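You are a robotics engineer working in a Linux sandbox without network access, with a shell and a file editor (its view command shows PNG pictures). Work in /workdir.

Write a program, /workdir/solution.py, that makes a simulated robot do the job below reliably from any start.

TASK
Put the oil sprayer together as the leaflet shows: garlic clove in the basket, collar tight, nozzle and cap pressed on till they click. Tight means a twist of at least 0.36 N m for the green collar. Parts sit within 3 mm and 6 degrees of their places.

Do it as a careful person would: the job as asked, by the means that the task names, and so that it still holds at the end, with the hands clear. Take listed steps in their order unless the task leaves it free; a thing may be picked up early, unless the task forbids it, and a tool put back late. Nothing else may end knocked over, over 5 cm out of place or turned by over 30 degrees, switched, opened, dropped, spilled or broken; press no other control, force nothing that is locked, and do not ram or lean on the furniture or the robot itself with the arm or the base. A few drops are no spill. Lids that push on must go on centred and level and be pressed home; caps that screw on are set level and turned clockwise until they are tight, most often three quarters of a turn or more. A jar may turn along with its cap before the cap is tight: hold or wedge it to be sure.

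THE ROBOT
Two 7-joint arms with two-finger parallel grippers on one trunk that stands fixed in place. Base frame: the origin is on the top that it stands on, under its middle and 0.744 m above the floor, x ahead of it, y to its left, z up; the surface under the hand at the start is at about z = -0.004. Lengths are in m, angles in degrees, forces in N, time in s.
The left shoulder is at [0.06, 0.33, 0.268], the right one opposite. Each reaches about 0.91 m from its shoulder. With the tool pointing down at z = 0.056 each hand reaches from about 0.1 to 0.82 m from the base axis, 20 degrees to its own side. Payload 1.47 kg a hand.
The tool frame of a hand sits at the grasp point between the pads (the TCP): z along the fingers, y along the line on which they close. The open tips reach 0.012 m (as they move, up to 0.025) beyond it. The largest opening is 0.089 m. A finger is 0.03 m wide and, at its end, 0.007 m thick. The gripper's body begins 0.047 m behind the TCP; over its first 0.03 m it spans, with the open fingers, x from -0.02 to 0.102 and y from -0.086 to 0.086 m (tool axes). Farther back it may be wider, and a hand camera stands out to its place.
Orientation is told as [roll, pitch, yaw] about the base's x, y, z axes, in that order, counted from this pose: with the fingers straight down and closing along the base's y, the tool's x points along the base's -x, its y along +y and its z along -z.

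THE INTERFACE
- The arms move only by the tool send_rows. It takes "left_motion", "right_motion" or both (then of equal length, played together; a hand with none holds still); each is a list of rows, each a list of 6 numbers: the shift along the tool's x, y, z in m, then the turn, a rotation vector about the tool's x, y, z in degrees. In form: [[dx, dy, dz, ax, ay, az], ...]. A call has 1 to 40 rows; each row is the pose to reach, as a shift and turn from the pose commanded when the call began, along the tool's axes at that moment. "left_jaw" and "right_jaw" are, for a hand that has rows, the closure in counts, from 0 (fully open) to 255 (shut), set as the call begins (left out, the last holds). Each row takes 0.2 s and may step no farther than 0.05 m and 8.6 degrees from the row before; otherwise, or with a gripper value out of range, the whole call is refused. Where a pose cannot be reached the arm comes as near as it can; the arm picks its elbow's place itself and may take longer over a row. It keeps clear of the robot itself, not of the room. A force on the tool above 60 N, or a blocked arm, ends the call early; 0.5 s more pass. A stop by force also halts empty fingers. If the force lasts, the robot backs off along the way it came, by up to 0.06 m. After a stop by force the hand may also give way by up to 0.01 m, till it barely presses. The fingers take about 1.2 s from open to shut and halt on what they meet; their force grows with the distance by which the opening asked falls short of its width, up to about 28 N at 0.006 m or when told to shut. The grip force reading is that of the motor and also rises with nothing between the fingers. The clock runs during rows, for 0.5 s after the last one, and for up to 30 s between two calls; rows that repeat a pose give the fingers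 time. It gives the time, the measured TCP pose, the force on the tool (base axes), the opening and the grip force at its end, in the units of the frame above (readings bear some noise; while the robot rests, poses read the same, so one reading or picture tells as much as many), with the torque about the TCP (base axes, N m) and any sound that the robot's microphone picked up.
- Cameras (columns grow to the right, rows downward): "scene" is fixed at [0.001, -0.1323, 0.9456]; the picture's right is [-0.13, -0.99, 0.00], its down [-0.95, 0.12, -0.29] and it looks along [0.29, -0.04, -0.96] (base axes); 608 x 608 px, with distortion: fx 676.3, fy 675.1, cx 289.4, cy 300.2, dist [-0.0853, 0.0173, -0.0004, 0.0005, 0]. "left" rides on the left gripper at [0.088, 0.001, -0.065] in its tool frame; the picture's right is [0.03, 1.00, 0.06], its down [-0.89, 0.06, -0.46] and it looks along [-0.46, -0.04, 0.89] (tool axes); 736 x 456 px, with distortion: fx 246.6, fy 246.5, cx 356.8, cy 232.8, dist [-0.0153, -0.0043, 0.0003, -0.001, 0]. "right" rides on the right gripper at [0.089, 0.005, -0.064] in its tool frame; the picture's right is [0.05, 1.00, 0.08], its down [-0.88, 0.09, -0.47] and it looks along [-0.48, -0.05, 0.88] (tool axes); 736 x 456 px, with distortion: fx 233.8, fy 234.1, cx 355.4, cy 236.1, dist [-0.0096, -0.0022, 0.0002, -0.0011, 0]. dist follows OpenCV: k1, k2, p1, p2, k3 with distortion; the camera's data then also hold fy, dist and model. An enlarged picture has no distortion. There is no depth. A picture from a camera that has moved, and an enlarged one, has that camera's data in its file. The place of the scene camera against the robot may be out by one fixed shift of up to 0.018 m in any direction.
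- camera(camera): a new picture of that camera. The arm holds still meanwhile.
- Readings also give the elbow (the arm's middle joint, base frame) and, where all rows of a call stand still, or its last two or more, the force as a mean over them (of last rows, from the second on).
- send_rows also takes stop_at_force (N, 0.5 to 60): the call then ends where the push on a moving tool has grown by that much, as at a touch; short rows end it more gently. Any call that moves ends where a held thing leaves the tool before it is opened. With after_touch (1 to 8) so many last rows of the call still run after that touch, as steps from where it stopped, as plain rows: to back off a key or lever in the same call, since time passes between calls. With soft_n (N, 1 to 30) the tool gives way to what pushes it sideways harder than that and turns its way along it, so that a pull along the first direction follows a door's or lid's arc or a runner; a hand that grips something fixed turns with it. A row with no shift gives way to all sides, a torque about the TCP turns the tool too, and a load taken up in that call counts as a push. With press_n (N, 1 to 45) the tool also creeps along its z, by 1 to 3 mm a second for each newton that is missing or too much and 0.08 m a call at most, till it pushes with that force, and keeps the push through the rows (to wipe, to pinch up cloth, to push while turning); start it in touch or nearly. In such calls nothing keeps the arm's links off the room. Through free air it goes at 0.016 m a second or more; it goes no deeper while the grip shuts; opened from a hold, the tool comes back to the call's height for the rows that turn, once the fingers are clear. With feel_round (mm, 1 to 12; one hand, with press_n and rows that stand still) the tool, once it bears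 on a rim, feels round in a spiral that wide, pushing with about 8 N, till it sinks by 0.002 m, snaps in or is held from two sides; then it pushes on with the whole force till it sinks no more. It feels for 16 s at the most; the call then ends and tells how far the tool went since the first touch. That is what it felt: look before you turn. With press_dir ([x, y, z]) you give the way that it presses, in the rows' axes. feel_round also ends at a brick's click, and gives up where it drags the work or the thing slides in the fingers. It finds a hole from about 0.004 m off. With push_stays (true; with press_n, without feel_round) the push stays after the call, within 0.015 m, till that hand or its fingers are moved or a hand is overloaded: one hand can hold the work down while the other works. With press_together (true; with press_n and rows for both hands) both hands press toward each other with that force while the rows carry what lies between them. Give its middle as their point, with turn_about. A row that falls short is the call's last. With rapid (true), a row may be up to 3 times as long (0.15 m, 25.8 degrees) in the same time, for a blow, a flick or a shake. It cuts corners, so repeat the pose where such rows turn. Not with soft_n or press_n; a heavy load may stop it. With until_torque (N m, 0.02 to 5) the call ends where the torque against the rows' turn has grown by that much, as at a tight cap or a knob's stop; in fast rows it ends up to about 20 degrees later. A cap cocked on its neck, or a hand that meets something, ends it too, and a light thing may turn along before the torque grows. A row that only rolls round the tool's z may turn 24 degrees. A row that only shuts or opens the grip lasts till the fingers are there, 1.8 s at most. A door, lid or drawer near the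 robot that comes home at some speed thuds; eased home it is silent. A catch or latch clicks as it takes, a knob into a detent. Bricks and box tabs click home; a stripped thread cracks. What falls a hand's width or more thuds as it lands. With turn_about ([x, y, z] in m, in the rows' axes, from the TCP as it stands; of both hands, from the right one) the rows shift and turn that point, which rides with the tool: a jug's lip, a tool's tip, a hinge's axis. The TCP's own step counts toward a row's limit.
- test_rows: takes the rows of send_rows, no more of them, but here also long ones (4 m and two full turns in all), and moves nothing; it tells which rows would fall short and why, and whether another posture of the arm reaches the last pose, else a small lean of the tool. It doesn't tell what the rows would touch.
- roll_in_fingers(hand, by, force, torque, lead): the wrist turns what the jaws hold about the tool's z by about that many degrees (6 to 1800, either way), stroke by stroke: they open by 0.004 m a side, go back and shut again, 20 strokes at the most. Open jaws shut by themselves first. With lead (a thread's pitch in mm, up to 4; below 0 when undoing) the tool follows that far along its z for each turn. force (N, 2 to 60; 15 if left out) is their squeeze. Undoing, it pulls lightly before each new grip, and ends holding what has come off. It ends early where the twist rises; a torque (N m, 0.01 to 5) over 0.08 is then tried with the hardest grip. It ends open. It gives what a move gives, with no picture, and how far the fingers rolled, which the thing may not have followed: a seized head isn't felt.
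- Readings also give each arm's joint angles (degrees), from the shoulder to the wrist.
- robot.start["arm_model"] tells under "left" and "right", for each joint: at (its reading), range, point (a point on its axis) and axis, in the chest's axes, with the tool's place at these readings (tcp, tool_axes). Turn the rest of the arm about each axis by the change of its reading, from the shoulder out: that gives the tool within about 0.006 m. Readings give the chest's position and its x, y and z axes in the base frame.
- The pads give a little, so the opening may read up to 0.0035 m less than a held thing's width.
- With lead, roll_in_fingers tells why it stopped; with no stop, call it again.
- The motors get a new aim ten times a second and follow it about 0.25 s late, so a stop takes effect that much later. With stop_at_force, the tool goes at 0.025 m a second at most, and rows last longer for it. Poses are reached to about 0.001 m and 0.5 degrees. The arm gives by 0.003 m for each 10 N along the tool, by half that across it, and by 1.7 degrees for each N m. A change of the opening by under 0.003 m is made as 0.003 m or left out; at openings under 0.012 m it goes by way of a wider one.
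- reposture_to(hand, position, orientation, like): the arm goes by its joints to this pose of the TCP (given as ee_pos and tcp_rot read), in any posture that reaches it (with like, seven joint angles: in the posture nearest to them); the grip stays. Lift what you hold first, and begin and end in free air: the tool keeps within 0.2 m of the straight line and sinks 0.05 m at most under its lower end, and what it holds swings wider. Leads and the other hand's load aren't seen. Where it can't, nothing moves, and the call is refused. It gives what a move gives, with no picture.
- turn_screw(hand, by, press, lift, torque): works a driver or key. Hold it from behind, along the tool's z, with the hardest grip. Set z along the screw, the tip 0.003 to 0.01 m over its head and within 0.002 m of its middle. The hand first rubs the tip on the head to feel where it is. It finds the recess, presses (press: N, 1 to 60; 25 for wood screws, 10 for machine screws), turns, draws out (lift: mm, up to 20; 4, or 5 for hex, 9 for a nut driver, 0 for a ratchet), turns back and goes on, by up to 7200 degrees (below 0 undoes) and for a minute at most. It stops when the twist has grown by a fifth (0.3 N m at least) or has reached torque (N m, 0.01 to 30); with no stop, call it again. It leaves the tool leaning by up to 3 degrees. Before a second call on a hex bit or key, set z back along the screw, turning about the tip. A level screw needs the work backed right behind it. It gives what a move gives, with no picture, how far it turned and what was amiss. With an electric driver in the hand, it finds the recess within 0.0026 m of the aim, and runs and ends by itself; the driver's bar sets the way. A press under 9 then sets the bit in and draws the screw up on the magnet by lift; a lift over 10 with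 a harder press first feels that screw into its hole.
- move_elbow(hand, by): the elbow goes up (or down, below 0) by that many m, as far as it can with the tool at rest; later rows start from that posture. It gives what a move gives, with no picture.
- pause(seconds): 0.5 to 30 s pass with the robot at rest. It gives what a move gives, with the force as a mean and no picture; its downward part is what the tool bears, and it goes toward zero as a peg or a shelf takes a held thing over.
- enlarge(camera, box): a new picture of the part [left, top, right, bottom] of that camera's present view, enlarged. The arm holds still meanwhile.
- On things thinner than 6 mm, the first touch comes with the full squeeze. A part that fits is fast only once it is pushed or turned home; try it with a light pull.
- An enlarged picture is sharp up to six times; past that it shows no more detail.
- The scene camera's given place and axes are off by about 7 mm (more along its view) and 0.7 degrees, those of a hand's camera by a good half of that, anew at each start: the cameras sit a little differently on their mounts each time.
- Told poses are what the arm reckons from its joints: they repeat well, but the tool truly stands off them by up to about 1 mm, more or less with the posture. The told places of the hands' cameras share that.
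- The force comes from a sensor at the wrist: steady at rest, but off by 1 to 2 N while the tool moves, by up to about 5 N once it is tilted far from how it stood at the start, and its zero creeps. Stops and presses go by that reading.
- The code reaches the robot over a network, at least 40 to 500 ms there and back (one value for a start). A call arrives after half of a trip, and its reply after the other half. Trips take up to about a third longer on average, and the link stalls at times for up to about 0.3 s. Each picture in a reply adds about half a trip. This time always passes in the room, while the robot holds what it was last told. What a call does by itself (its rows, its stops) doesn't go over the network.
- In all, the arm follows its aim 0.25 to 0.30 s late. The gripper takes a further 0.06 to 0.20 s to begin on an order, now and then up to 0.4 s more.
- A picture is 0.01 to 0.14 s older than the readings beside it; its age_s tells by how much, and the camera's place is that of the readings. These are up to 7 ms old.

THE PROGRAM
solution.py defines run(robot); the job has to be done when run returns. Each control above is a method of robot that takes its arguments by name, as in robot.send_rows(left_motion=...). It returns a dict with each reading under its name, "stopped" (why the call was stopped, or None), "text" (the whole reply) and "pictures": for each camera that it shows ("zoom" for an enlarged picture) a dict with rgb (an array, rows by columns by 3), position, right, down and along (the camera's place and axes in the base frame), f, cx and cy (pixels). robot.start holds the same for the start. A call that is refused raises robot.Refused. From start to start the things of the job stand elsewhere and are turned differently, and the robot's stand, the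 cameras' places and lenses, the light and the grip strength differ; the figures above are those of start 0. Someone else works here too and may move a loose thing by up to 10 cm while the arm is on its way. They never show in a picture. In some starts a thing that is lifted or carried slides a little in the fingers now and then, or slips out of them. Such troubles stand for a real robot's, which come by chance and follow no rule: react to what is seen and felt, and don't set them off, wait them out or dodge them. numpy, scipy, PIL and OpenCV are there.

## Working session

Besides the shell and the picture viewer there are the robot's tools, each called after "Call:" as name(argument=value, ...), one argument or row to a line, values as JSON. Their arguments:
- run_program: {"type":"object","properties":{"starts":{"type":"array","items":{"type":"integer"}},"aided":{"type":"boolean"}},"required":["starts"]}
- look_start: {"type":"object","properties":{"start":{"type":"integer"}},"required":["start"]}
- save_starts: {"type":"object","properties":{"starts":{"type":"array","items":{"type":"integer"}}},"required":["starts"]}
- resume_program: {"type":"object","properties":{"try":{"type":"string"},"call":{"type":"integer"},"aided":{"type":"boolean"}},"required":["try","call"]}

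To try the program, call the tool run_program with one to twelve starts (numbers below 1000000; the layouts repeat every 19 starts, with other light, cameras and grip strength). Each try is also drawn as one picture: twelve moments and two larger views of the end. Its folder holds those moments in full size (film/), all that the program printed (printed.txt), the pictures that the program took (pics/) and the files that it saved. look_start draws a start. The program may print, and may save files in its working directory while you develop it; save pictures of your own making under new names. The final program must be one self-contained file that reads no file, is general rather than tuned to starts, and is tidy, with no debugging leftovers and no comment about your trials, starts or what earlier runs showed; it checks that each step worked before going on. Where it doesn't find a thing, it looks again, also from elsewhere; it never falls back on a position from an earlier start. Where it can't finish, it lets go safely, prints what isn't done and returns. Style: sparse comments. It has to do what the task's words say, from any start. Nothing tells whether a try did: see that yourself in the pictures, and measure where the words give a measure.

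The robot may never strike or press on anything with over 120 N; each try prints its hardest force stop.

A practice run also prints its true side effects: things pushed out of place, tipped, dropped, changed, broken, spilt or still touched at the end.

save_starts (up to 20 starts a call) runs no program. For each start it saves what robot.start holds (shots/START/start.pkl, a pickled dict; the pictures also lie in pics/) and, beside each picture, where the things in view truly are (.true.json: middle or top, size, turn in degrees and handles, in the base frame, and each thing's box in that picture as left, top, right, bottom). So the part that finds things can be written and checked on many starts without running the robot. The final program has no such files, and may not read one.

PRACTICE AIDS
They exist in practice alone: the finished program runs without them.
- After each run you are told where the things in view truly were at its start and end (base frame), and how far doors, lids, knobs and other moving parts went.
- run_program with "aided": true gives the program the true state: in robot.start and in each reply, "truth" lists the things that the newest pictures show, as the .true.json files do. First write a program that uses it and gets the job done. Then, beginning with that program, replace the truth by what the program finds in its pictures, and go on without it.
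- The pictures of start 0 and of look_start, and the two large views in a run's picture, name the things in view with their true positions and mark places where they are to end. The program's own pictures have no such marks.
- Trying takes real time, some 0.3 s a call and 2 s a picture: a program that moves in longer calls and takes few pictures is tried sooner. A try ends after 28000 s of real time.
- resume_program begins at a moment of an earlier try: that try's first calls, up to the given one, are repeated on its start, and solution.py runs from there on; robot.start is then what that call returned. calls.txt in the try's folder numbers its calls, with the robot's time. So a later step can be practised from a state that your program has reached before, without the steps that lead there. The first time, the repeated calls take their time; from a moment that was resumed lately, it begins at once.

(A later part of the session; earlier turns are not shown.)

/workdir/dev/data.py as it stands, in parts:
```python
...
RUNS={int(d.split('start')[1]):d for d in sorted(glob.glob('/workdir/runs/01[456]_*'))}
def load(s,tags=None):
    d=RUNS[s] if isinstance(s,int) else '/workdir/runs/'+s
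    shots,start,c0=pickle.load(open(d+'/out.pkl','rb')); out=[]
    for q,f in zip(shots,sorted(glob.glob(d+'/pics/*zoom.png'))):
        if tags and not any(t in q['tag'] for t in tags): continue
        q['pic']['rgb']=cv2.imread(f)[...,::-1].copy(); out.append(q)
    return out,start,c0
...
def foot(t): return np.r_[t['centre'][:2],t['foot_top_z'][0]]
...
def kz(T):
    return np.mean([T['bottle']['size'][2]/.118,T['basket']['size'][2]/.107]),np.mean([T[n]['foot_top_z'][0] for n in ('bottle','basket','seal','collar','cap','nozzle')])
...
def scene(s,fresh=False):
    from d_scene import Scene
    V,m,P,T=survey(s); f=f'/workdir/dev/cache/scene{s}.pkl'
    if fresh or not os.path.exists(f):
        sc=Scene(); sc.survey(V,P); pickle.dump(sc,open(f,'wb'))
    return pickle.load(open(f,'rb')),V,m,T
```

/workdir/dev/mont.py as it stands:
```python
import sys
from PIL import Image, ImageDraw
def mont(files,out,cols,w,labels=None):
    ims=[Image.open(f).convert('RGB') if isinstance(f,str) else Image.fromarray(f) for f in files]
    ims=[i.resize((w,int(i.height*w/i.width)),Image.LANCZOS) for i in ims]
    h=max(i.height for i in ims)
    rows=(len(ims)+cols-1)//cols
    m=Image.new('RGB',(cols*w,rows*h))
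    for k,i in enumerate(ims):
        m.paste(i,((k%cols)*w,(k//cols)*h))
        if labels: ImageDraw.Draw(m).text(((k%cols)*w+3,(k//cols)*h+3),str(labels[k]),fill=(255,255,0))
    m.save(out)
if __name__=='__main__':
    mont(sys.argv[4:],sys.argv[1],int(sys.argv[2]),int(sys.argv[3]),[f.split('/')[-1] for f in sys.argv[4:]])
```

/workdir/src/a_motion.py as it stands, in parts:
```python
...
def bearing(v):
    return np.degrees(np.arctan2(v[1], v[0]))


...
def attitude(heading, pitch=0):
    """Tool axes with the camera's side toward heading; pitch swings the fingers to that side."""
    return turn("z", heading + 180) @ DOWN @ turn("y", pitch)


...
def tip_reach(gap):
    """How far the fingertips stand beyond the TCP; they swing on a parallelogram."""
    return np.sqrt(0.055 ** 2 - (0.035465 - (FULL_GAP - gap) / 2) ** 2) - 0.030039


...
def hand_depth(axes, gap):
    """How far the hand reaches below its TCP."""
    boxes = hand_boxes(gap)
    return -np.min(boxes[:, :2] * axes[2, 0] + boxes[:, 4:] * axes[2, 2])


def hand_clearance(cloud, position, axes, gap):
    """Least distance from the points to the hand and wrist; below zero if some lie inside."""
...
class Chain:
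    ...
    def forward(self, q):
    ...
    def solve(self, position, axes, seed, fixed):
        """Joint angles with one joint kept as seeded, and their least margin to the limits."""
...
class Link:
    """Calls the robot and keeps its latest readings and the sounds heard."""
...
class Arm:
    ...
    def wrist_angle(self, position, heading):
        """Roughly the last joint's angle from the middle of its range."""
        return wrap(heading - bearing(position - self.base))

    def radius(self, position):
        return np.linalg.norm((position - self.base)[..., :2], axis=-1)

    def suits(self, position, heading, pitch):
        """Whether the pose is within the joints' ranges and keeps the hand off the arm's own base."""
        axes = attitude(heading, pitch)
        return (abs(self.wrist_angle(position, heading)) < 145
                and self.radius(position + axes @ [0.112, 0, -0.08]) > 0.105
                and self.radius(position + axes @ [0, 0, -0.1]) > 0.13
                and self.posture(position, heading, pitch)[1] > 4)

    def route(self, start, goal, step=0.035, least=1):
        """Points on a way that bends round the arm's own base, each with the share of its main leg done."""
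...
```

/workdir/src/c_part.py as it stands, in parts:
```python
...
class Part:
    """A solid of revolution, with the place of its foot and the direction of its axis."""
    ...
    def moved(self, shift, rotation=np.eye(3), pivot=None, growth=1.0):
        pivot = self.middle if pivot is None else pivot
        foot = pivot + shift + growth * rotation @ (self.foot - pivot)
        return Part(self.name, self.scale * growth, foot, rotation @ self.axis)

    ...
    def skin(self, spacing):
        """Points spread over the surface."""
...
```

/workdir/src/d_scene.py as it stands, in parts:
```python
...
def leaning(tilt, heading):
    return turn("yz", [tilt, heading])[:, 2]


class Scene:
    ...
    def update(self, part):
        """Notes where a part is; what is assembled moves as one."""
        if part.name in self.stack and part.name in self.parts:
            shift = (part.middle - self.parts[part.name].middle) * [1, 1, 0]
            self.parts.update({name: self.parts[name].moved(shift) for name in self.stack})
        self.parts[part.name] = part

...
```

```bash
cd /workdir && cat > src/e_plan.py <<'E'
from d_scene import *

# In mm: width and fingertip height of the grip on the standing part, width and height of the grip on the
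# fallen part, the part that it goes onto, and the height of its foot when it sits there.
Step = namedtuple("Step", "width tips side_width side_height onto seat")
STEPS = {
    "bottle": Step(42, 104, 58, 62, None, 0),
    "basket": Step(40.2, 99, 33, 62, "bottle", 14),
    "clove": Step(16.3, 2, 16.3, 12, "basket", 120),
    "seal": Step(41, 3, 41, 8, "basket", 115),
    "pump": Step(15, 44.5, 39, 41, "seal", 86),
    "collar": Step(52, 8, 52, 14, "pump", 115.5),
    "nozzle": Step(16, 4, 16, 10, "pump", 147.4),
    "cap": Step(42, 14, 42, 22, "collar", 133),
}
Option = namedtuple("Option", "merit position heading pitch swing", defaults=[0])
Hold = namedtuple("Hold", "merit clearance position heading")
LEVEL = 89.5
LEVEL_POSTURE = [4, 53, 47, 134, 131, 59, 150]


def standing(part):
    return part.name == "clove" or part.tilt < 12


def grip_width(part):
    step = STEPS[part.name]
    return (step.width if standing(part) else step.side_width) * 0.001 * part.scale


def top_grips(part):
    """Ways to take a standing part, or the clove, from above."""
    tips, reach = STEPS[part.name].tips * 0.001 * part.scale, tip_reach(grip_width(part))
    floor = tips - 0.001 if part.name == "pump" else 0.0015
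    headings = range(-180, 180, 10)
    if part.name == "clove":
        headings = bearing(part.axis) + np.array([0, 180])
    for pitch in (0, -10, 10, -17, 17, -24, 24, -31, 31):
        height = part.lowest + max(tips, floor + 0.015 * np.sin(np.radians(abs(pitch))))
        for heading in headings:
            position = np.r_[part.middle[:2], height] - reach * attitude(heading, pitch)[:, 2]
            yield Option(-0.0003 * abs(pitch), position, heading, pitch)


def side_grips(part, table):
    """Ways to take a fallen part so that pitching the hand by swing brings it upright, or nearer to that."""
    width, height = grip_width(part), STEPS[part.name].side_height * 0.001 * part.scale
    contact = part.foot + height * part.axis
    full = part.tilt if part.tilt < 105 else 105 if part.name == "seal" else part.tilt - 90
    for lean in range(0, 360, 20) if part.tilt > 168 else [bearing(part.axis)]:
        for heading, swing in ((lean, full), (lean + 180, -full), (lean, 0), (lean + 180, 0)):
            after = Part(part.name, part.scale, axis=leaning(part.tilt - abs(swing), 0))
            for pitch in (p for p in range(-35, 71, 5) if -38 < p + swing < 91 and (swing or abs(p) < 21)):
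                axes, later, ways = attitude(heading, pitch), attitude(heading, pitch + swing), []
                for across in (-0.011, -0.006, 0, 0.006, 0.011):
                    for depth in (0.001, 0.0025, 0.004, 0.007, 0.01):
                        offset = np.array([across, 0, tip_reach(width) - depth])
                        drop = hand_depth(later, width) + later[2] @ offset - height * after.axis[2] + after.lowest
                        if contact[2] - axes[2] @ offset - hand_depth(axes, width) > table + 0.001 and drop < 0.008:
                            merit = (0.6 * depth - 0.2 * abs(across) - 0.6 * max(drop, 0) + 0.018 * bool(swing)
                                     - 0.0001 * max(abs(pitch), abs(pitch + swing)))
                            ways.append(Option(merit, contact - axes @ offset, heading, pitch, swing))
                if ways:
                    yield max(ways, key=lambda way: way.merit)


def ranked(arm, options, cloud, gap):
    """The options that suit the arm, each with the hand's clearance, best first."""
    options, scored = list(options), []
    tree = cKDTree(cloud[:, :2])
    for option in options:
        near = cloud[tree.query_ball_point(option.position[:2], 0.14 + 0.002 * abs(option.pitch))]
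        clearance = hand_clearance(near, option.position, attitude(option.heading, option.pitch), gap)
        twist = abs(arm.wrist_angle(option.position, option.heading))
        score = min(clearance, 0.014) - 0.02 * (clearance <= 0) + option.merit - 0.00002 * twist
        scored.append((score, clearance, option))
    for _, clearance, option in sorted(scored, key=lambda s: -s[0]):
        if arm.suits(option.position, option.heading, option.pitch):
            yield clearance, option


def grip_clearance(arm, part, cloud):
    return next(ranked(arm, top_grips(part), cloud, grip_width(part) + OPENING), [-1])[0]


def best_hold(arm, bottle, cloud):
    """The best way for the left hand to reach in level and hold the bottle's body."""
    holds = [Hold(-1, -1, None, None)]
    for heading in range(-115, -60, 5):
        axes = attitude(heading, LEVEL)
        position = bottle.foot + 0.085 * bottle.scale * UP - 0.01 * axes[:, 2]
        clearance = hand_clearance(cloud, position, axes, FULL_GAP)
        for last in (150, 162):
            q, margin = arm.chain.solve(position, axes, LEVEL_POSTURE[:6] + [last], 6)
            if margin > 6 and arm.radius(arm.chain.forward(q)[2][4]) > 0.235:
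                merit = min(clearance, 0.015) + 0.0003 * min(margin, 20) - 0.00005 * abs(heading + 85)
                holds.append(Hold(merit - 0.02 * (clearance <= 0), clearance, position, heading))
    return max(holds, key=lambda hold: hold.merit)


def crossing_height(arm, part, spot, cloud, table):
    """How high the part's underside must be on its way to the spot."""
    way = np.array([part.middle] + [at for at, _ in arm.route(part.middle, np.r_[spot, part.middle[2]], 0.01)])
    under = cKDTree(way[:, :2]).query(cloud[:, :2])[0] < part.radius + 0.008
    return cloud[under, 2].max(initial=table) + 0.02


def free_spots(arm, cloud, near):
    """Spots in easy reach with the room round each, the roomiest and nearest first."""
    spots = np.mgrid[0.18:0.43:0.02, -0.6:-0.03:0.02].reshape(2, -1).T
    spots = spots[np.abs(np.linalg.norm(spots - arm.base[:2], axis=1) - 0.315) < 0.085]
    room = cKDTree(cloud[:, :2]).query(spots)[0]
    order = np.argsort(0.05 * np.linalg.norm(spots - near[:2], axis=1) - np.minimum(room, 0.09))
    return spots[order], room[order]


def work_spot(scene, right, left):
    """Where the bottle can be held and filled and is in no part's way; None if that is where it stands."""
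    names, bottle = list(STEPS), scene.parts["bottle"]

    def ease(spot):
        there = bottle.moved(np.r_[spot - bottle.foot[:2], 0])
        least = min(0.006, best_hold(left, there, scene.cloud(names[:6])).clearance)
        for n, name in enumerate(names):
            if least > 0 and n and np.linalg.norm(scene.parts[name].middle[:2] - spot) < 0.18:
                cloud = scene.cloud(names[:n + 1])
                beside = grip_clearance(right, scene.parts[name], np.vstack([cloud, there.skin(0.005)]))
                if beside < min(least, grip_clearance(right, scene.parts[name], cloud)):
                    least = beside
        return least

    if right.radius(bottle.foot) > 0.195 and ease(bottle.foot[:2]) > 0.003:
        return None
    cloud, choices = scene.cloud(["bottle"]), []
    for spot, room in zip(*free_spots(right, cloud, bottle.foot)):
        if room > bottle.radius + 0.008 and spot[1] > -0.42:
            lift = crossing_height(right, bottle, spot, cloud, scene.table)
            choices.append((min(room, 0.07) - 0.2 * lift - 0.05 * np.linalg.norm(spot - bottle.foot[:2]), spot))
    best = (0, None)
    for _, spot in sorted(choices, key=lambda choice: -choice[0]):
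        best = max(best, (ease(spot), spot), key=lambda choice: choice[0])
        if best[0] >= 0.006:
            break
    return best[1]
E
sed -i 's/^LEVEL = 89.5/OPENING = 0.012\nLEVEL = 89.5/' src/e_plan.py
cat > /tmp/p1.py <<'E'
import sys,time; sys.path.insert(0,'/workdir/dev')
from data import *
from e_plan import *
cv2.setNumThreads(1)
for s in sorted(RUNS)[:19][int(sys.argv[1])::2]:
    sc,V,m,T=scene(s,len(sys.argv)>2); k,z0=kz(T)
    class R: start=pickle.load(open(RUNS[s]+'/out.pkl','rb'))[1]
    r=Arm(Link(R),'right'); l=Arm(Link(R),'left'); t0=time.time()
    bad=[n for n in STEPS if n not in sc.parts or np.linalg.norm((sc.parts[n].middle-T[n]['centre'])[:2])>.003]
    sp=work_spot(sc,r,l); b=sc.parts['bottle']; o='%2d %s dk%.1f %s '%(s,bad,(sc.scale/k-1)*100,'stay' if sp is None else '%s h%.2f'%(sp,crossing_height(r,b,sp,sc.cloud(['bottle']),sc.table)))
    if sp is not None: sc.update(b.moved(np.r_[sp-b.foot[:2],0]))
    N=list(STEPS); h=best_hold(l,sc.parts['bottle'],sc.cloud(N[:6])); o+='hold %.0f/%s'%(h.clearance*1e3,h.heading)
    for i,n in enumerate(N):
        p=sc.parts[n] if i else b
        if not i and sp is None: continue
        c,op=next(ranked(r,top_grips(p),sc.cloud(N[1:i]+[n]),grip_width(p)+OPENING),(-1,None))
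        o+=' %s %.0f%s'%(n[:3],c*1e3,'/p%d'%op.pitch if op and op.pitch else '')
    print(o,'%.0fs'%(time.time()-t0),flush=True)
E
export OMP_NUM_THREADS=1 OPENBLAS_NUM_THREADS=1; (python /tmp/p1.py 0 f & python /tmp/p1.py 1 f; wait) | sort -n
```

```text
 1 [] dk-1.5 stay hold 19/-80 bas 19 clo 20 sea 13 pum 15 col 15 noz 25/p-10 cap 15 2s
 2 [] dk0.1 stay hold 17/-75 bas 21 clo 10/p-10 sea 16 pum 18 col 15 noz 25 cap 17/p-17 2s
 3 [] dk-0.3 stay hold 25/-85 bas 25 clo 9/p-10 sea 12/p-10 pum 25 col 15 noz 16 cap 25/p-10 2s
 4 [] dk0.1 stay hold 25/-85 bas 14 clo 13 sea 21 pum 16 col 3/p-31 noz 19 cap 25 2s
 5 [] dk-0.1 [ 0.18 -0.06] h0.03 hold 8/-100 bot 25/p-10 bas 25 clo 3/p17 sea 14 pum 15 col 23/p-10 noz 25 cap 25 1s
 6 [] dk-0.2 stay hold 25/-85 bas 25 clo 24 sea 25 pum 25/p-10 col 17 noz 19 cap 24/p-24 1s
 7 [] dk0.0 [ 0.22 -0.14] h0.07 hold 7/-70 bot 25 bas 25 clo 1/p31 sea 15 pum 11/p-31 col 25 noz 18/p-10 cap 25/p-10 6s
 8 [] dk-0.2 [ 0.18 -0.12] h0.06 hold 25/-90 bot 25 bas 25 clo -0/p-10 sea 16/p-24 pum 25 col 25/p-10 noz 19 cap 20 2s
 9 [] dk-0.9 [ 0.2  -0.14] h0.04 hold 25/-85 bot 25 bas 19 clo 25 sea 7/p-10 pum 25/p-10 col 25 noz 14 cap 25 7s
10 [] dk-1.0 stay hold 19/-75 bas 14 clo 1/p24 sea 15 pum 25 col 20 noz 25/p-10 cap 18/p-17 2s
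11 [] dk-0.2 stay hold 18/-85 bas 25 clo 0/p10 sea 21 pum 25 col 15 noz 24 cap 14 3s
12 [] dk-0.5 stay hold 11/-65 bas 25 clo 9 sea 11/p-31 pum 16 col 15 noz 25 cap 14/p-10 3s
13 [] dk0.0 [ 0.28 -0.06] h0.04 hold 12/-90 bot 25/p-10 bas 25 clo 18 sea 18 pum 25/p-10 col 15 noz 25/p-10 cap 25 5s
14 [] dk-1.1 [ 0.2  -0.14] h0.02 hold 6/-85 bot 25 bas 24 clo 18/p17 sea 15/p24 pum 10 col 9/p-10 noz 15/p-17 cap 25/p-10 5s
15 [] dk-0.4 stay hold 16/-85 bas 25 clo 22 sea 12/p-17 pum 15 col 19 noz 20 cap 19 3s
16 [] dk0.2 stay hold 18/-80 bas 25 clo 10 sea 23 pum 17 col 25 noz 14 cap 24 2s
17 [] dk0.1 stay hold 17/-85 bas 25 clo 13 sea 15 pum 14 col 25 noz 25/p-10 cap 25 2s
18 [] dk-0.5 [ 0.36 -0.36] h0.02 hold 13/-65 bot 25 bas 25 clo 6/p17 sea 11 pum 16 col 20 noz 14/p10 cap 21/p31 7s
19 [] dk-0.7 [ 0.24 -0.04] h0.02 hold 25/-90 bot 25 bas 25 clo 23 sea 25/p-10 pum 15 col 18 noz 9 cap 25/p-17 2s
```

```bash
cd /workdir && ls . src dev && wc -l src/* && cat src/a_motion.py
```

```text
.:
dev
pics
runs
shots
solution.py
src
start0

dev:
__pycache__
a_motion_old.py
aided1.py
cache
data.py
layouts.py
leftreach.py
lib0.py
mont.py
ortho.py
starts.py
t1.py
tri.py

src:
__pycache__
a_motion.py
b_view.py
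c_part.py
d_scene.py
e_plan.py
      0 src/__pycache__
    288 src/a_motion.py
    159 src/b_view.py
    215 src/c_part.py
    168 src/d_scene.py
    145 src/e_plan.py
    975 totalwc: src/__pycache__: Is a directory
```

```bash
cd /workdir && cat src/b_view.py src/c_part.py
```

```text
from a_motion import *

FAINT_EDGE = 0.1


def tone(rgb):
    return np.log(rgb.astype(np.float32) + 25)


class View:
    """An enlarged picture of a hand camera, with the hand's pose when it was taken."""

    def __init__(self, picture, position, axes, gap, mount):
        self.rgb = np.ascontiguousarray(picture["rgb"], np.uint8)
        self.f = float(picture["f"])
        self.middle = np.array([picture["cx"], picture["cy"]]) - 0.5
        self.size = np.array(self.rgb.shape[1::-1])
        self.told = np.array(picture["position"]), np.column_stack([picture[k] for k in ("right", "down", "along")])
        self.hand = position, axes, gap
        self.fields = {}
        self.correct(mount)

    def correct(self, offset):
        """Sets the camera's place: the told one, shifted and turned (rad) in its own axes."""
        origin, axes = self.told
        self.offset = np.array(offset, float)
        self.origin = origin + axes @ offset[:3]
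        self.axes = axes @ Rotation.from_rotvec(offset[3:]).as_matrix()

    def project(self, points):
        local = (points - self.origin) @ self.axes
        return self.middle + self.f * local[..., :2] / np.maximum(local[..., 2:], 1e-3)

    def rays(self, pixels):
        return unit(np.insert((pixels - self.middle) / self.f, 2, 1.0, axis=-1)) @ self.axes.T

    def past_fingers(self, points, margin=0.0006):
        """Whether the line of sight to each point is clear of the hand's own fingers."""
        position, axes, gap = self.hand
        eye, sight = (self.origin - position) @ axes, (points - self.origin) @ axes + 1e-9
        half, tip = gap / 2, tip_reach(gap)
        clear = np.ones(points.shape[:-1], bool)
        for low, high in (([-0.015, half, tip - 0.05], [0.015, half + 0.007, tip]),
                          ([-0.015, half, tip - 0.05], [0.015, half + 0.014, tip - 0.008]),
                          ([-0.017, half, -0.06], [0.017, half + 0.034, tip - 0.036])):
            for mirror in (1, -1):
                a = ((np.array(low) - margin) * [1, mirror, 1] - eye) / sight
                b = ((np.array(high) + margin) * [1, mirror, 1] - eye) / sight
                enter, leave = np.minimum(a, b).max(-1), np.maximum(a, b).min(-1)
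                clear &= (enter > leave) | (enter > 1)
        return clear

    def shows(self, points, margin=0.0006):
        pixels = self.project(points)
        return ((pixels > 2) & (pixels < self.size - 3)).all(-1) & self.past_fingers(points, margin)

    def open_mask(self):
        pixels = np.mgrid[0:self.size[0]:4, 0:self.size[1]:4].T + 1.5
        mask = self.shows(self.origin + self.rays(pixels), 0.0025).astype(np.uint8)
        return cv2.resize(mask, tuple(self.size), interpolation=cv2.INTER_NEAREST)

    def pixels_per_m(self, point):
        return self.f / max(0.03, (point - self.origin) @ self.axes[:, 2])

    def edges(self, blur):
        """Edge directions as doubled angles (cos, sin), near unit length on edges, and where the view is open."""
        if blur not in self.fields:
            smooth = cv2.GaussianBlur(tone(self.rgb), (0, 0), blur)
            gx, gy = (cv2.Sobel(smooth, -1, *d, scale=np.hypot(blur, 1) * 0.31) for d in ((1, 0), (0, 1)))
            xx, yy, xy = (np.einsum("ijk,ijk->ij", a, b) for a, b in ((gx, gx), (gy, gy), (gx, gy)))
            strongest = cv2.dilate(xx + yy, np.ones((2 * int(blur) + 1,) * 2)) + FAINT_EDGE ** 2
            self.fields[blur] = np.dstack([xx - yy, 2 * xy, strongest]) * (self.open_mask() / strongest)[..., None]
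        return self.fields[blur]

    def flatten(self, image, corner, cell, shape, flags=cv2.INTER_LINEAR):
        """The image laid on a level plane through corner; rows run along x, columns along y."""
        lens = np.array([[self.f, 0, self.middle[0]], [0, self.f, self.middle[1]], [0, 0, 1]])
        plane = np.column_stack([[0, cell, 0], [cell, 0, 0], corner - self.origin])
        return cv2.warpPerspective(image, lens @ self.axes.T @ plane, tuple(shape[::-1]),
                                   flags=flags | cv2.WARP_INVERSE_MAP)


def sample(image, pixels):
    return cv2.remap(image, pixels.astype(np.float32), None, cv2.INTER_LINEAR, borderMode=cv2.BORDER_REPLICATE)


MOUNT_DOUBT = np.array([0.003, 0.003, 0.007, 0.007, 0.007, 0.007])
POSE_DOUBT = np.array([0.0004] * 3 + [0.001] * 3)


def calibrate(views):
    """Finds how the camera sits on its mount from features that several pictures share."""
    sift, found = cv2.SIFT_create(900, contrastThreshold=0.02), []
    for view in views:
        keys, looks = sift.detectAndCompute(cv2.cvtColor(view.rgb, cv2.COLOR_RGB2GRAY), view.open_mask())
        found.append((np.array([key.pt for key in keys]), looks))
    pairs, sights = [], []
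    for i, j in zip(*np.triu_indices(len(views), 1)):
        if min(len(found[i][0]), len(found[j][0])) < 5:
            continue
        for best, second in cv2.BFMatcher().knnMatch(found[i][1], found[j][1], 2):
            if best.distance < 0.8 * second.distance:
                pairs.append((i, j))
                sights.append([views[v].rays(found[v][0][n]) @ views[v].axes
                               for v, n in ((i, best.queryIdx), (j, best.trainIdx))])
    pairs, sights = np.array(pairs), np.array(sights)
    told_origins, told_axes = (np.array([view.told[n] for view in views]) for n in (0, 1))

    def offsets(x):
        return x[:6] * MOUNT_DOUBT + x[6:].reshape(-1, 6) * POSE_DOUBT

    def misses(x):
        offset = offsets(x)
        origins = told_origins + np.einsum("vij,vj->vi", told_axes, offset[:, :3])
        axes = told_axes @ Rotation.from_rotvec(offset[:, 3:]).as_matrix()
        a, b = np.einsum("nkij,nkj->kni", axes[pairs], sights)
        across = np.cross(a, b)
        base = origins[pairs[:, 1]] - origins[pairs[:, 0]]
        depth = np.sum(np.cross(base, b) * across, 1) / np.sum(across ** 2, 1)
        return np.sum(base * unit(across), 1), origins[pairs[:, 0]] + depth[:, None] * a

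    x = np.zeros(6 + 6 * len(views))
    miss, points = misses(x)
    sane = (np.abs(miss) < 0.025) & (points[:, 2] > -0.04) & (points[:, 2] < 0.27)
    pairs, sights = pairs[sane], sights[sane]
    for spread in (0.008, 0.004, 0.002, 0.001, 0.0007, 0.0007):
        miss = misses(x)[0]
        jac = np.column_stack([misses(x + 0.01 * e)[0] - miss for e in np.eye(len(x))]) / 0.01
        weight = 0.5 / spread ** 2 / (1 + (miss / spread) ** 2) ** 2
        x -= np.linalg.solve((jac.T * weight) @ jac + np.eye(len(x)), jac.T @ (weight * miss) + x)
    for view, offset in zip(views, offsets(x)):
        view.correct(offset)
    miss, points = misses(x)
    return x[:6] * MOUNT_DOUBT, points[np.abs(miss) < 0.001]


class Eye:
    """The camera on a hand."""

    def __init__(self, arm):
        picture = arm.link.robot.start["pictures"][arm.side]
        self.arm, self.mount = arm, np.zeros(6)
        self.first = View(picture, arm.position, arm.axes, arm.gap, self.mount)

    def picture(self, middle, zoom):
        arm, size = self.arm, self.first.size
        half = size / 2 / np.clip(zoom, 1.01, 6)
        middle = np.clip(middle, half, size - half)
        reply = arm.link.call("enlarge", camera=arm.side, box=[int(v) for v in (*middle - half, *middle + half)])
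        return View(reply["pictures"]["zoom"], arm.position, arm.axes, arm.gap, self.mount)

    def overview(self):
        return self.picture(self.first.middle - [0, 0.13 * self.first.f], 400 / self.first.f)

    def look(self, point, span):
        """A picture that is span high at the point."""
        position, axes, _ = self.first.hand
        point = position + axes @ self.arm.axes.T @ (point - self.arm.position)
        return self.picture(self.first.project(point), self.first.size[1] / span / self.first.pixels_per_m(point))
from b_view import *

# Sections of the round parts as (radius, height) in mm: out along the foot, up the outside, down the inside.
SECTIONS = {
    "bottle": [(0, 0), (29, 0), (29, 90), (21, 102), (21, 118), (17.1, 118), (17.1, 4), (0, 4)],
    "basket": [(0, 0), (15.5, 0), (16.5, 1), (16.5, 104), (20.1, 104), (20.1, 107), (15.1, 107), (14, 106),
               (14, 2), (0, 2)],
    "clove": [(0, 0), (3, 1.2), (5.5, 4), (7.3, 8), (7.8, 12), (7.3, 16), (5.5, 20), (3, 22.8), (0, 24)],
    "seal": [(8.4, 0), (13.5, 0), (13.5, 6), (20.5, 6), (20.5, 11), (9.6, 11), (8.4, 9.8)],
    "pump": [(0, 0), (7, 0), (8, 1), (8, 40), (19.5, 40), (19.5, 42), (7.5, 42), (7.5, 56.2), (6.7, 57), (3, 57),
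             (3, 70), (2, 71), (0, 71)],
    "collar": [(22, 0), (26, 0), (26, 24), (25, 25), (17.5, 25), (17.5, 31), (16.5, 32), (12.8, 32), (12.8, 25),
               (8.5, 25), (8.5, 21), (22, 21)],
    "nozzle": [(3.2, 0), (8, 0), (8, 15.5), (6.5, 17), (0, 17), (0, 10), (3.2, 10)],
    "cap": [(18, 0), (21, 0), (21, 37), (19, 39), (0, 39), (0, 36), (18, 36)],
    "washer": [(4.5, 0), (11.7, 0), (11.7, 5), (4.5, 5)],
}
# Ranges of red over green, blue over green and lightness, in log steps from white.
COLOURS = {
    "bottle": [(-0.12, 0.14), (-0.5, -0.12), (-1.2, -0.4)],
    "basket": [(0.0, 0.32), (-0.4, 0.08), (-1.3, -0.2)],
    "clove": [(0.0, 0.14), (-0.3, -0.08), (-0.65, 0.0)],
    "seal": [(-0.7, -0.15), (0.2, 0.7), (-1.2, 0.0)],
    "pump": [(-0.06, 0.1), (-0.13, 0.08), (-0.7, 0.3)],
    "collar": [(-0.4, -0.04), (-0.6, -0.15), (-1.3, -0.5)],
    "nozzle": [(-0.4, 0.05), (-0.6, -0.16), (-1.3, -0.6)],
    "cap": [(-0.05, 0.32), (-0.4, 0.1), (-1.2, 0.2)],
    "washer": [(-0.05, 0.4), (-1.2, -0.25), (-1.0, 0.3)],
}


class Part:
    """A solid of revolution, with the place of its foot and the direction of its axis."""

    def __init__(self, name, scale=1.0, foot=np.zeros(3), axis=UP):
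        self.name, self.scale, self.foot, self.axis = name, scale, np.array(foot), unit(np.array(axis))
        self.section = np.array(SECTIONS[name]) * 0.001 * scale
        self.radius, self.height = self.section.max(0)
        self.sides = np.roll(self.section, -1, 0) - self.section
        self.normals = unit(self.sides[:, ::-1] * [1, -1])
        self.middle = self.foot + self.axis * self.height / 2
        self.top = self.foot + self.axis * self.height
        self.tilt = np.degrees(np.arccos(np.clip(self.axis[2], -1, 1)))
        self.lowest = self.foot[2] + np.min(self.section @ [-np.hypot(*self.axis[:2]), self.axis[2]])

    def moved(self, shift, rotation=np.eye(3), pivot=None, growth=1.0):
        pivot = self.middle if pivot is None else pivot
        foot = pivot + shift + growth * rotation @ (self.foot - pivot)
        return Part(self.name, self.scale * growth, foot, rotation @ self.axis)

    def frame(self, eye):
        across = unit(np.cross(self.axis, eye - self.foot + [1e-7, 2e-7, 0]))
        return np.column_stack([np.cross(across, self.axis), across, self.axis])

    def hides(self, points, eye):
        """Whether the part lies between each point and the eye."""
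        frame = self.frame(eye)
        (x, y, z), (dx, dy, dz) = ((points - self.foot) @ frame).T[..., None], ((eye - points) @ frame).T[..., None]
        nr, nz = self.normals.T
        level = np.sum(self.normals * self.section, 1) - nz * z
        a = nr ** 2 * (dx ** 2 + dy ** 2) - (nz * dz) ** 2 + 1e-15
        b = nr ** 2 * (x * dx + y * dy) + level * nz * dz
        root = np.sqrt(np.maximum(b ** 2 - a * (nr ** 2 * (x ** 2 + y ** 2) - level ** 2), 0))
        t = np.array([-b - root, -b + root]) / a
        r, h = np.hypot(x + t * dx, y + t * dy) - self.section[:, 0], z + t * dz - self.section[:, 1]
        along = (r * self.sides[:, 0] + h * self.sides[:, 1]) / np.sum(self.sides ** 2, 1)
        return ((t > 0) & (t < 1) & (along >= 0) & (along <= 1) & (np.abs(r * nr + h * nz) < 1e-6)).any((0, 2))

    def rings(self, section, spacing):
        """Points round each (radius, height): the ring's number, the angle (rad), and the point in own axes."""
        counts = np.ceil(2 * np.pi * np.maximum(section[:, 0] - 0.0005, 0) / spacing).astype(int)
        ring = np.repeat(np.arange(len(section)), counts)
        angle = 2 * np.pi * (np.arange(len(ring)) + 0.5) / counts[ring]
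        return ring, angle, revolve(section[ring], angle)

    def outline(self, eye, spacing, others=()):
        """Points on the edges seen from the eye, with their directions and weights."""
        frame = self.frame(eye)
        ex, _, ez = (eye - self.foot) @ frame
        before, (r, z) = np.roll(self.normals, 1, 0), self.section.T
        ring, angle, points = self.rings(self.section + 5e-5 * (before + self.normals), spacing)
        faces = [n[ring, 0] * (ex * np.cos(angle) - r[ring]) + n[ring, 1] * (ez - z[ring]) > 0
                 for n in (before, self.normals)]
        sharp = np.sum(before * self.normals, 1) < 0.8
        weights = np.where(faces[0] != faces[1], 1.0, 0.4 * sharp[ring] * faces[0])
        directions = np.column_stack([-np.sin(angle), np.cos(angle), 0 * angle])
        cos = (r - self.normals[:, 1] * (ez - z) / (self.normals[:, 0] + 1e-9)) / ex
        counts = np.round(np.linalg.norm(self.sides, axis=1) / spacing).astype(int)
        counts *= 2 * ((np.abs(cos) < 1) & (self.normals[:, 0] > 0))
        side = np.repeat(np.arange(len(r)), counts)
        number = np.arange(len(side))
        angle = np.arccos(cos[side]) * (-1) ** number
        share = (number % counts[side] + 0.5) / counts[side]
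        flanks = self.section[side] + self.sides[side] * share[:, None] + 5e-5 * self.normals[side]
        points = self.foot + np.vstack([points, revolve(flanks, angle)]) @ frame.T
        directions = np.vstack([directions, revolve(unit(self.sides[side]), angle)]) @ frame.T
        sight = points - eye
        apparent = np.linalg.norm(np.cross(directions, sight), axis=1) / np.sum(sight ** 2, 1)
        weights = np.r_[weights, np.ones(len(side))] * apparent * np.linalg.norm(self.middle - eye)
        for part in (self, *others):
            weights[weights > 0] *= ~part.hides(points[weights > 0], eye)
        return points[weights > 0], directions[weights > 0], weights[weights > 0] * spacing

    def skin(self, spacing):
        """Points spread over the surface."""
        lengths = np.r_[0, np.cumsum(np.linalg.norm(self.sides, axis=1))]
        steps = np.arange(spacing / 2, lengths[-1], spacing)
        side = np.searchsorted(lengths, steps) - 1
        section = self.section[side] + unit(self.sides[side]) * (steps - lengths[side])[:, None]
        return self.foot + self.rings(section + 5e-5 * self.normals[side], spacing)[2] @ self.frame(UP).T


def revolve(section, angle):
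    return np.column_stack([section[:, 0] * np.cos(angle), section[:, 0] * np.sin(angle), section[:, 1]])


def picture_normals(view, points, directions):
    return unit(view.project(points + 1e-4 * directions) - view.project(points))[:, ::-1] * [1, -1]


def edge_pull(view, points, directions, reach):
    """For each point: how far off (px) the picture's edges within reach (m) lie, and how clear they are."""
    zoom = view.pixels_per_m(points.mean(0))
    reach, blur = max(0.7, reach * zoom), max(0.7, 0.00018 * zoom)
    normals = picture_normals(view, points, directions)
    steps = np.arange(-int(3 * reach + 3 * blur), int(3 * reach + 3 * blur) + 1)
    lines = view.project(points)[:, None] + steps[:, None] * normals[:, None]
    aside = normals[:, None, ::-1] * [1, -1] * max(0.7, 0.0003 * zoom)
    profile = np.mean([tone(sample(view.rgb, lines + n * aside)) for n in range(-2, 3)], 0)
    slope = np.linalg.norm(ndimage.gaussian_filter1d(profile, blur, 1, order=1), axis=2) * 2.5 * np.hypot(blur, 1)
    left, middle, right = slope[:, :-2], slope[:, 1:-1], slope[:, 2:]
    peak = (middle > left) & (middle >= right)
    place = steps[1:-1] + np.where(peak, 0.5 * (right - left) / np.maximum(2 * middle - left - right, 1e-9), 0)
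    pull = peak * middle ** 3 / (middle ** 2.5 + FAINT_EDGE ** 2.5) * np.exp(-0.5 * (place / reach) ** 2)
    total = pull.sum(1) + 1e-9
    return np.sum(pull * place, 1) / total, total / (total + 0.15), normals


def fit(part, views, freedoms, pivot=None, others=(), reach=0.0015):
    """Draws the part onto the pictures' edges.

    Each freedom is a likely size of change: shift, turn about the pivot (rad) and growth.
    """
    pivot = part.foot if pivot is None else pivot
    freedoms, x, now = np.array(freedoms, float), np.zeros(len(freedoms)), part
    for spread in np.r_[np.geomspace(reach, 0.0004, 8), 0.0004, 0.0004]:
        normal, rhs = np.eye(len(x)), -x
        for view in views:
            points, directions, weights = now.outline(view.origin, 0.0015, others)
            seen = view.shows(points, 0.001)
            if seen.sum() < 8:
                continue
            points, weights = points[seen], weights[seen]
            offset, clear, normals = edge_pull(view, points, directions[seen], spread)
            arms = points - pivot - x @ freedoms[:, :3]
            motion = freedoms[:, None, :3] + np.cross(freedoms[:, None, 3:6], arms) + freedoms[:, None, 6:] * arms
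            jac = np.sum((view.project(points + 0.01 * motion) - view.project(points)) * normals, 2) / 0.01
            doubt = np.hypot(0.4, 0.00025 * view.pixels_per_m(now.middle))
            trust = clear * weights / 0.015 / doubt ** 2
            normal, rhs = normal + (jac * trust) @ jac.T, rhs + jac @ (trust * offset)
        x = x + np.linalg.solve(normal, rhs)
        change = x @ freedoms
        now = part.moved(change[:3], Rotation.from_rotvec(change[3:6]).as_matrix(), pivot, 1 + change[6])
    return now


def freedoms(shift, tilt=(0, 0, 0), growth=0.003, axes=np.eye(3)):
    """Independent changes along and about the given axes; tilt is in degrees."""
    basis = np.eye(7)
    basis[:3, :3] = basis[3:6, 3:6] = axes.T
    return basis * np.r_[shift, np.radians(tilt), growth][:, None]


def match(part, views, shifts, others=(), cell=0.002, spacing=0.0015):
    """How well the part's outline follows the pictures' edges after each of the shifts."""
    agreement, length, whole = np.zeros(len(shifts)), np.zeros(len(shifts)), 1e-9
    extent = np.linalg.norm(shifts, axis=1).max() + part.radius + part.height / 2
    for view in views:
        zoom = view.pixels_per_m(part.middle)
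        if (np.abs(view.project(part.middle) - view.size / 2) > view.size / 2 + zoom * extent / 2).any():
            continue
        points, directions, weights = part.outline(view.origin, spacing, others)
        if len(points) < 5:
            continue
        nx, ny = picture_normals(view, points, directions).T
        x, y, z = (np.float32((points - view.origin) @ axis)[:, None] + np.float32(shifts @ axis)
                   for axis in view.axes.T)
        scale = view.f / np.maximum(z, 0.01)
        blur = float(2 ** np.clip(np.round(np.log2(0.4 * cell * zoom)), 0, 2) * 1.2)
        field = cv2.remap(view.edges(blur), x * scale + float(view.middle[0]), y * scale + float(view.middle[1]),
                          cv2.INTER_LINEAR)
        agreement += (weights * (nx * nx - ny * ny)) @ field[..., 0] + (weights * 2 * nx * ny) @ field[..., 1]
        length += weights @ field[..., 2]
        whole = max(whole, weights.sum())
    return agreement / (length + whole * min(1.0, 0.15 * len(views)))


def grid(reach, cell, axes=np.eye(3)[:2]):
    steps = np.arange(-round(reach / cell), round(reach / cell)) * cell
    return (steps[:, None, None] * axes[0] + steps[:, None] * axes[1]).reshape(-1, 3)


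def shades(rgb):
    return tone(rgb) @ [[1, 0, 1 / 3], [-1, -1, 1 / 3], [0, 1, 1 / 3]]


def colour(part, views, others=()):
    skin, tones = part.skin(part.radius / 4), [np.zeros((1, 3))]
    for view in views:
        seen = skin[view.shows(skin)]
        for other in (part, *others):
            seen = seen[~other.hides(seen, view.origin)]
        if len(seen):
            tones.append(sample(view.rgb, view.project(seen)[None])[0])
    return np.median(shades(np.vstack(tones)), 0)
```

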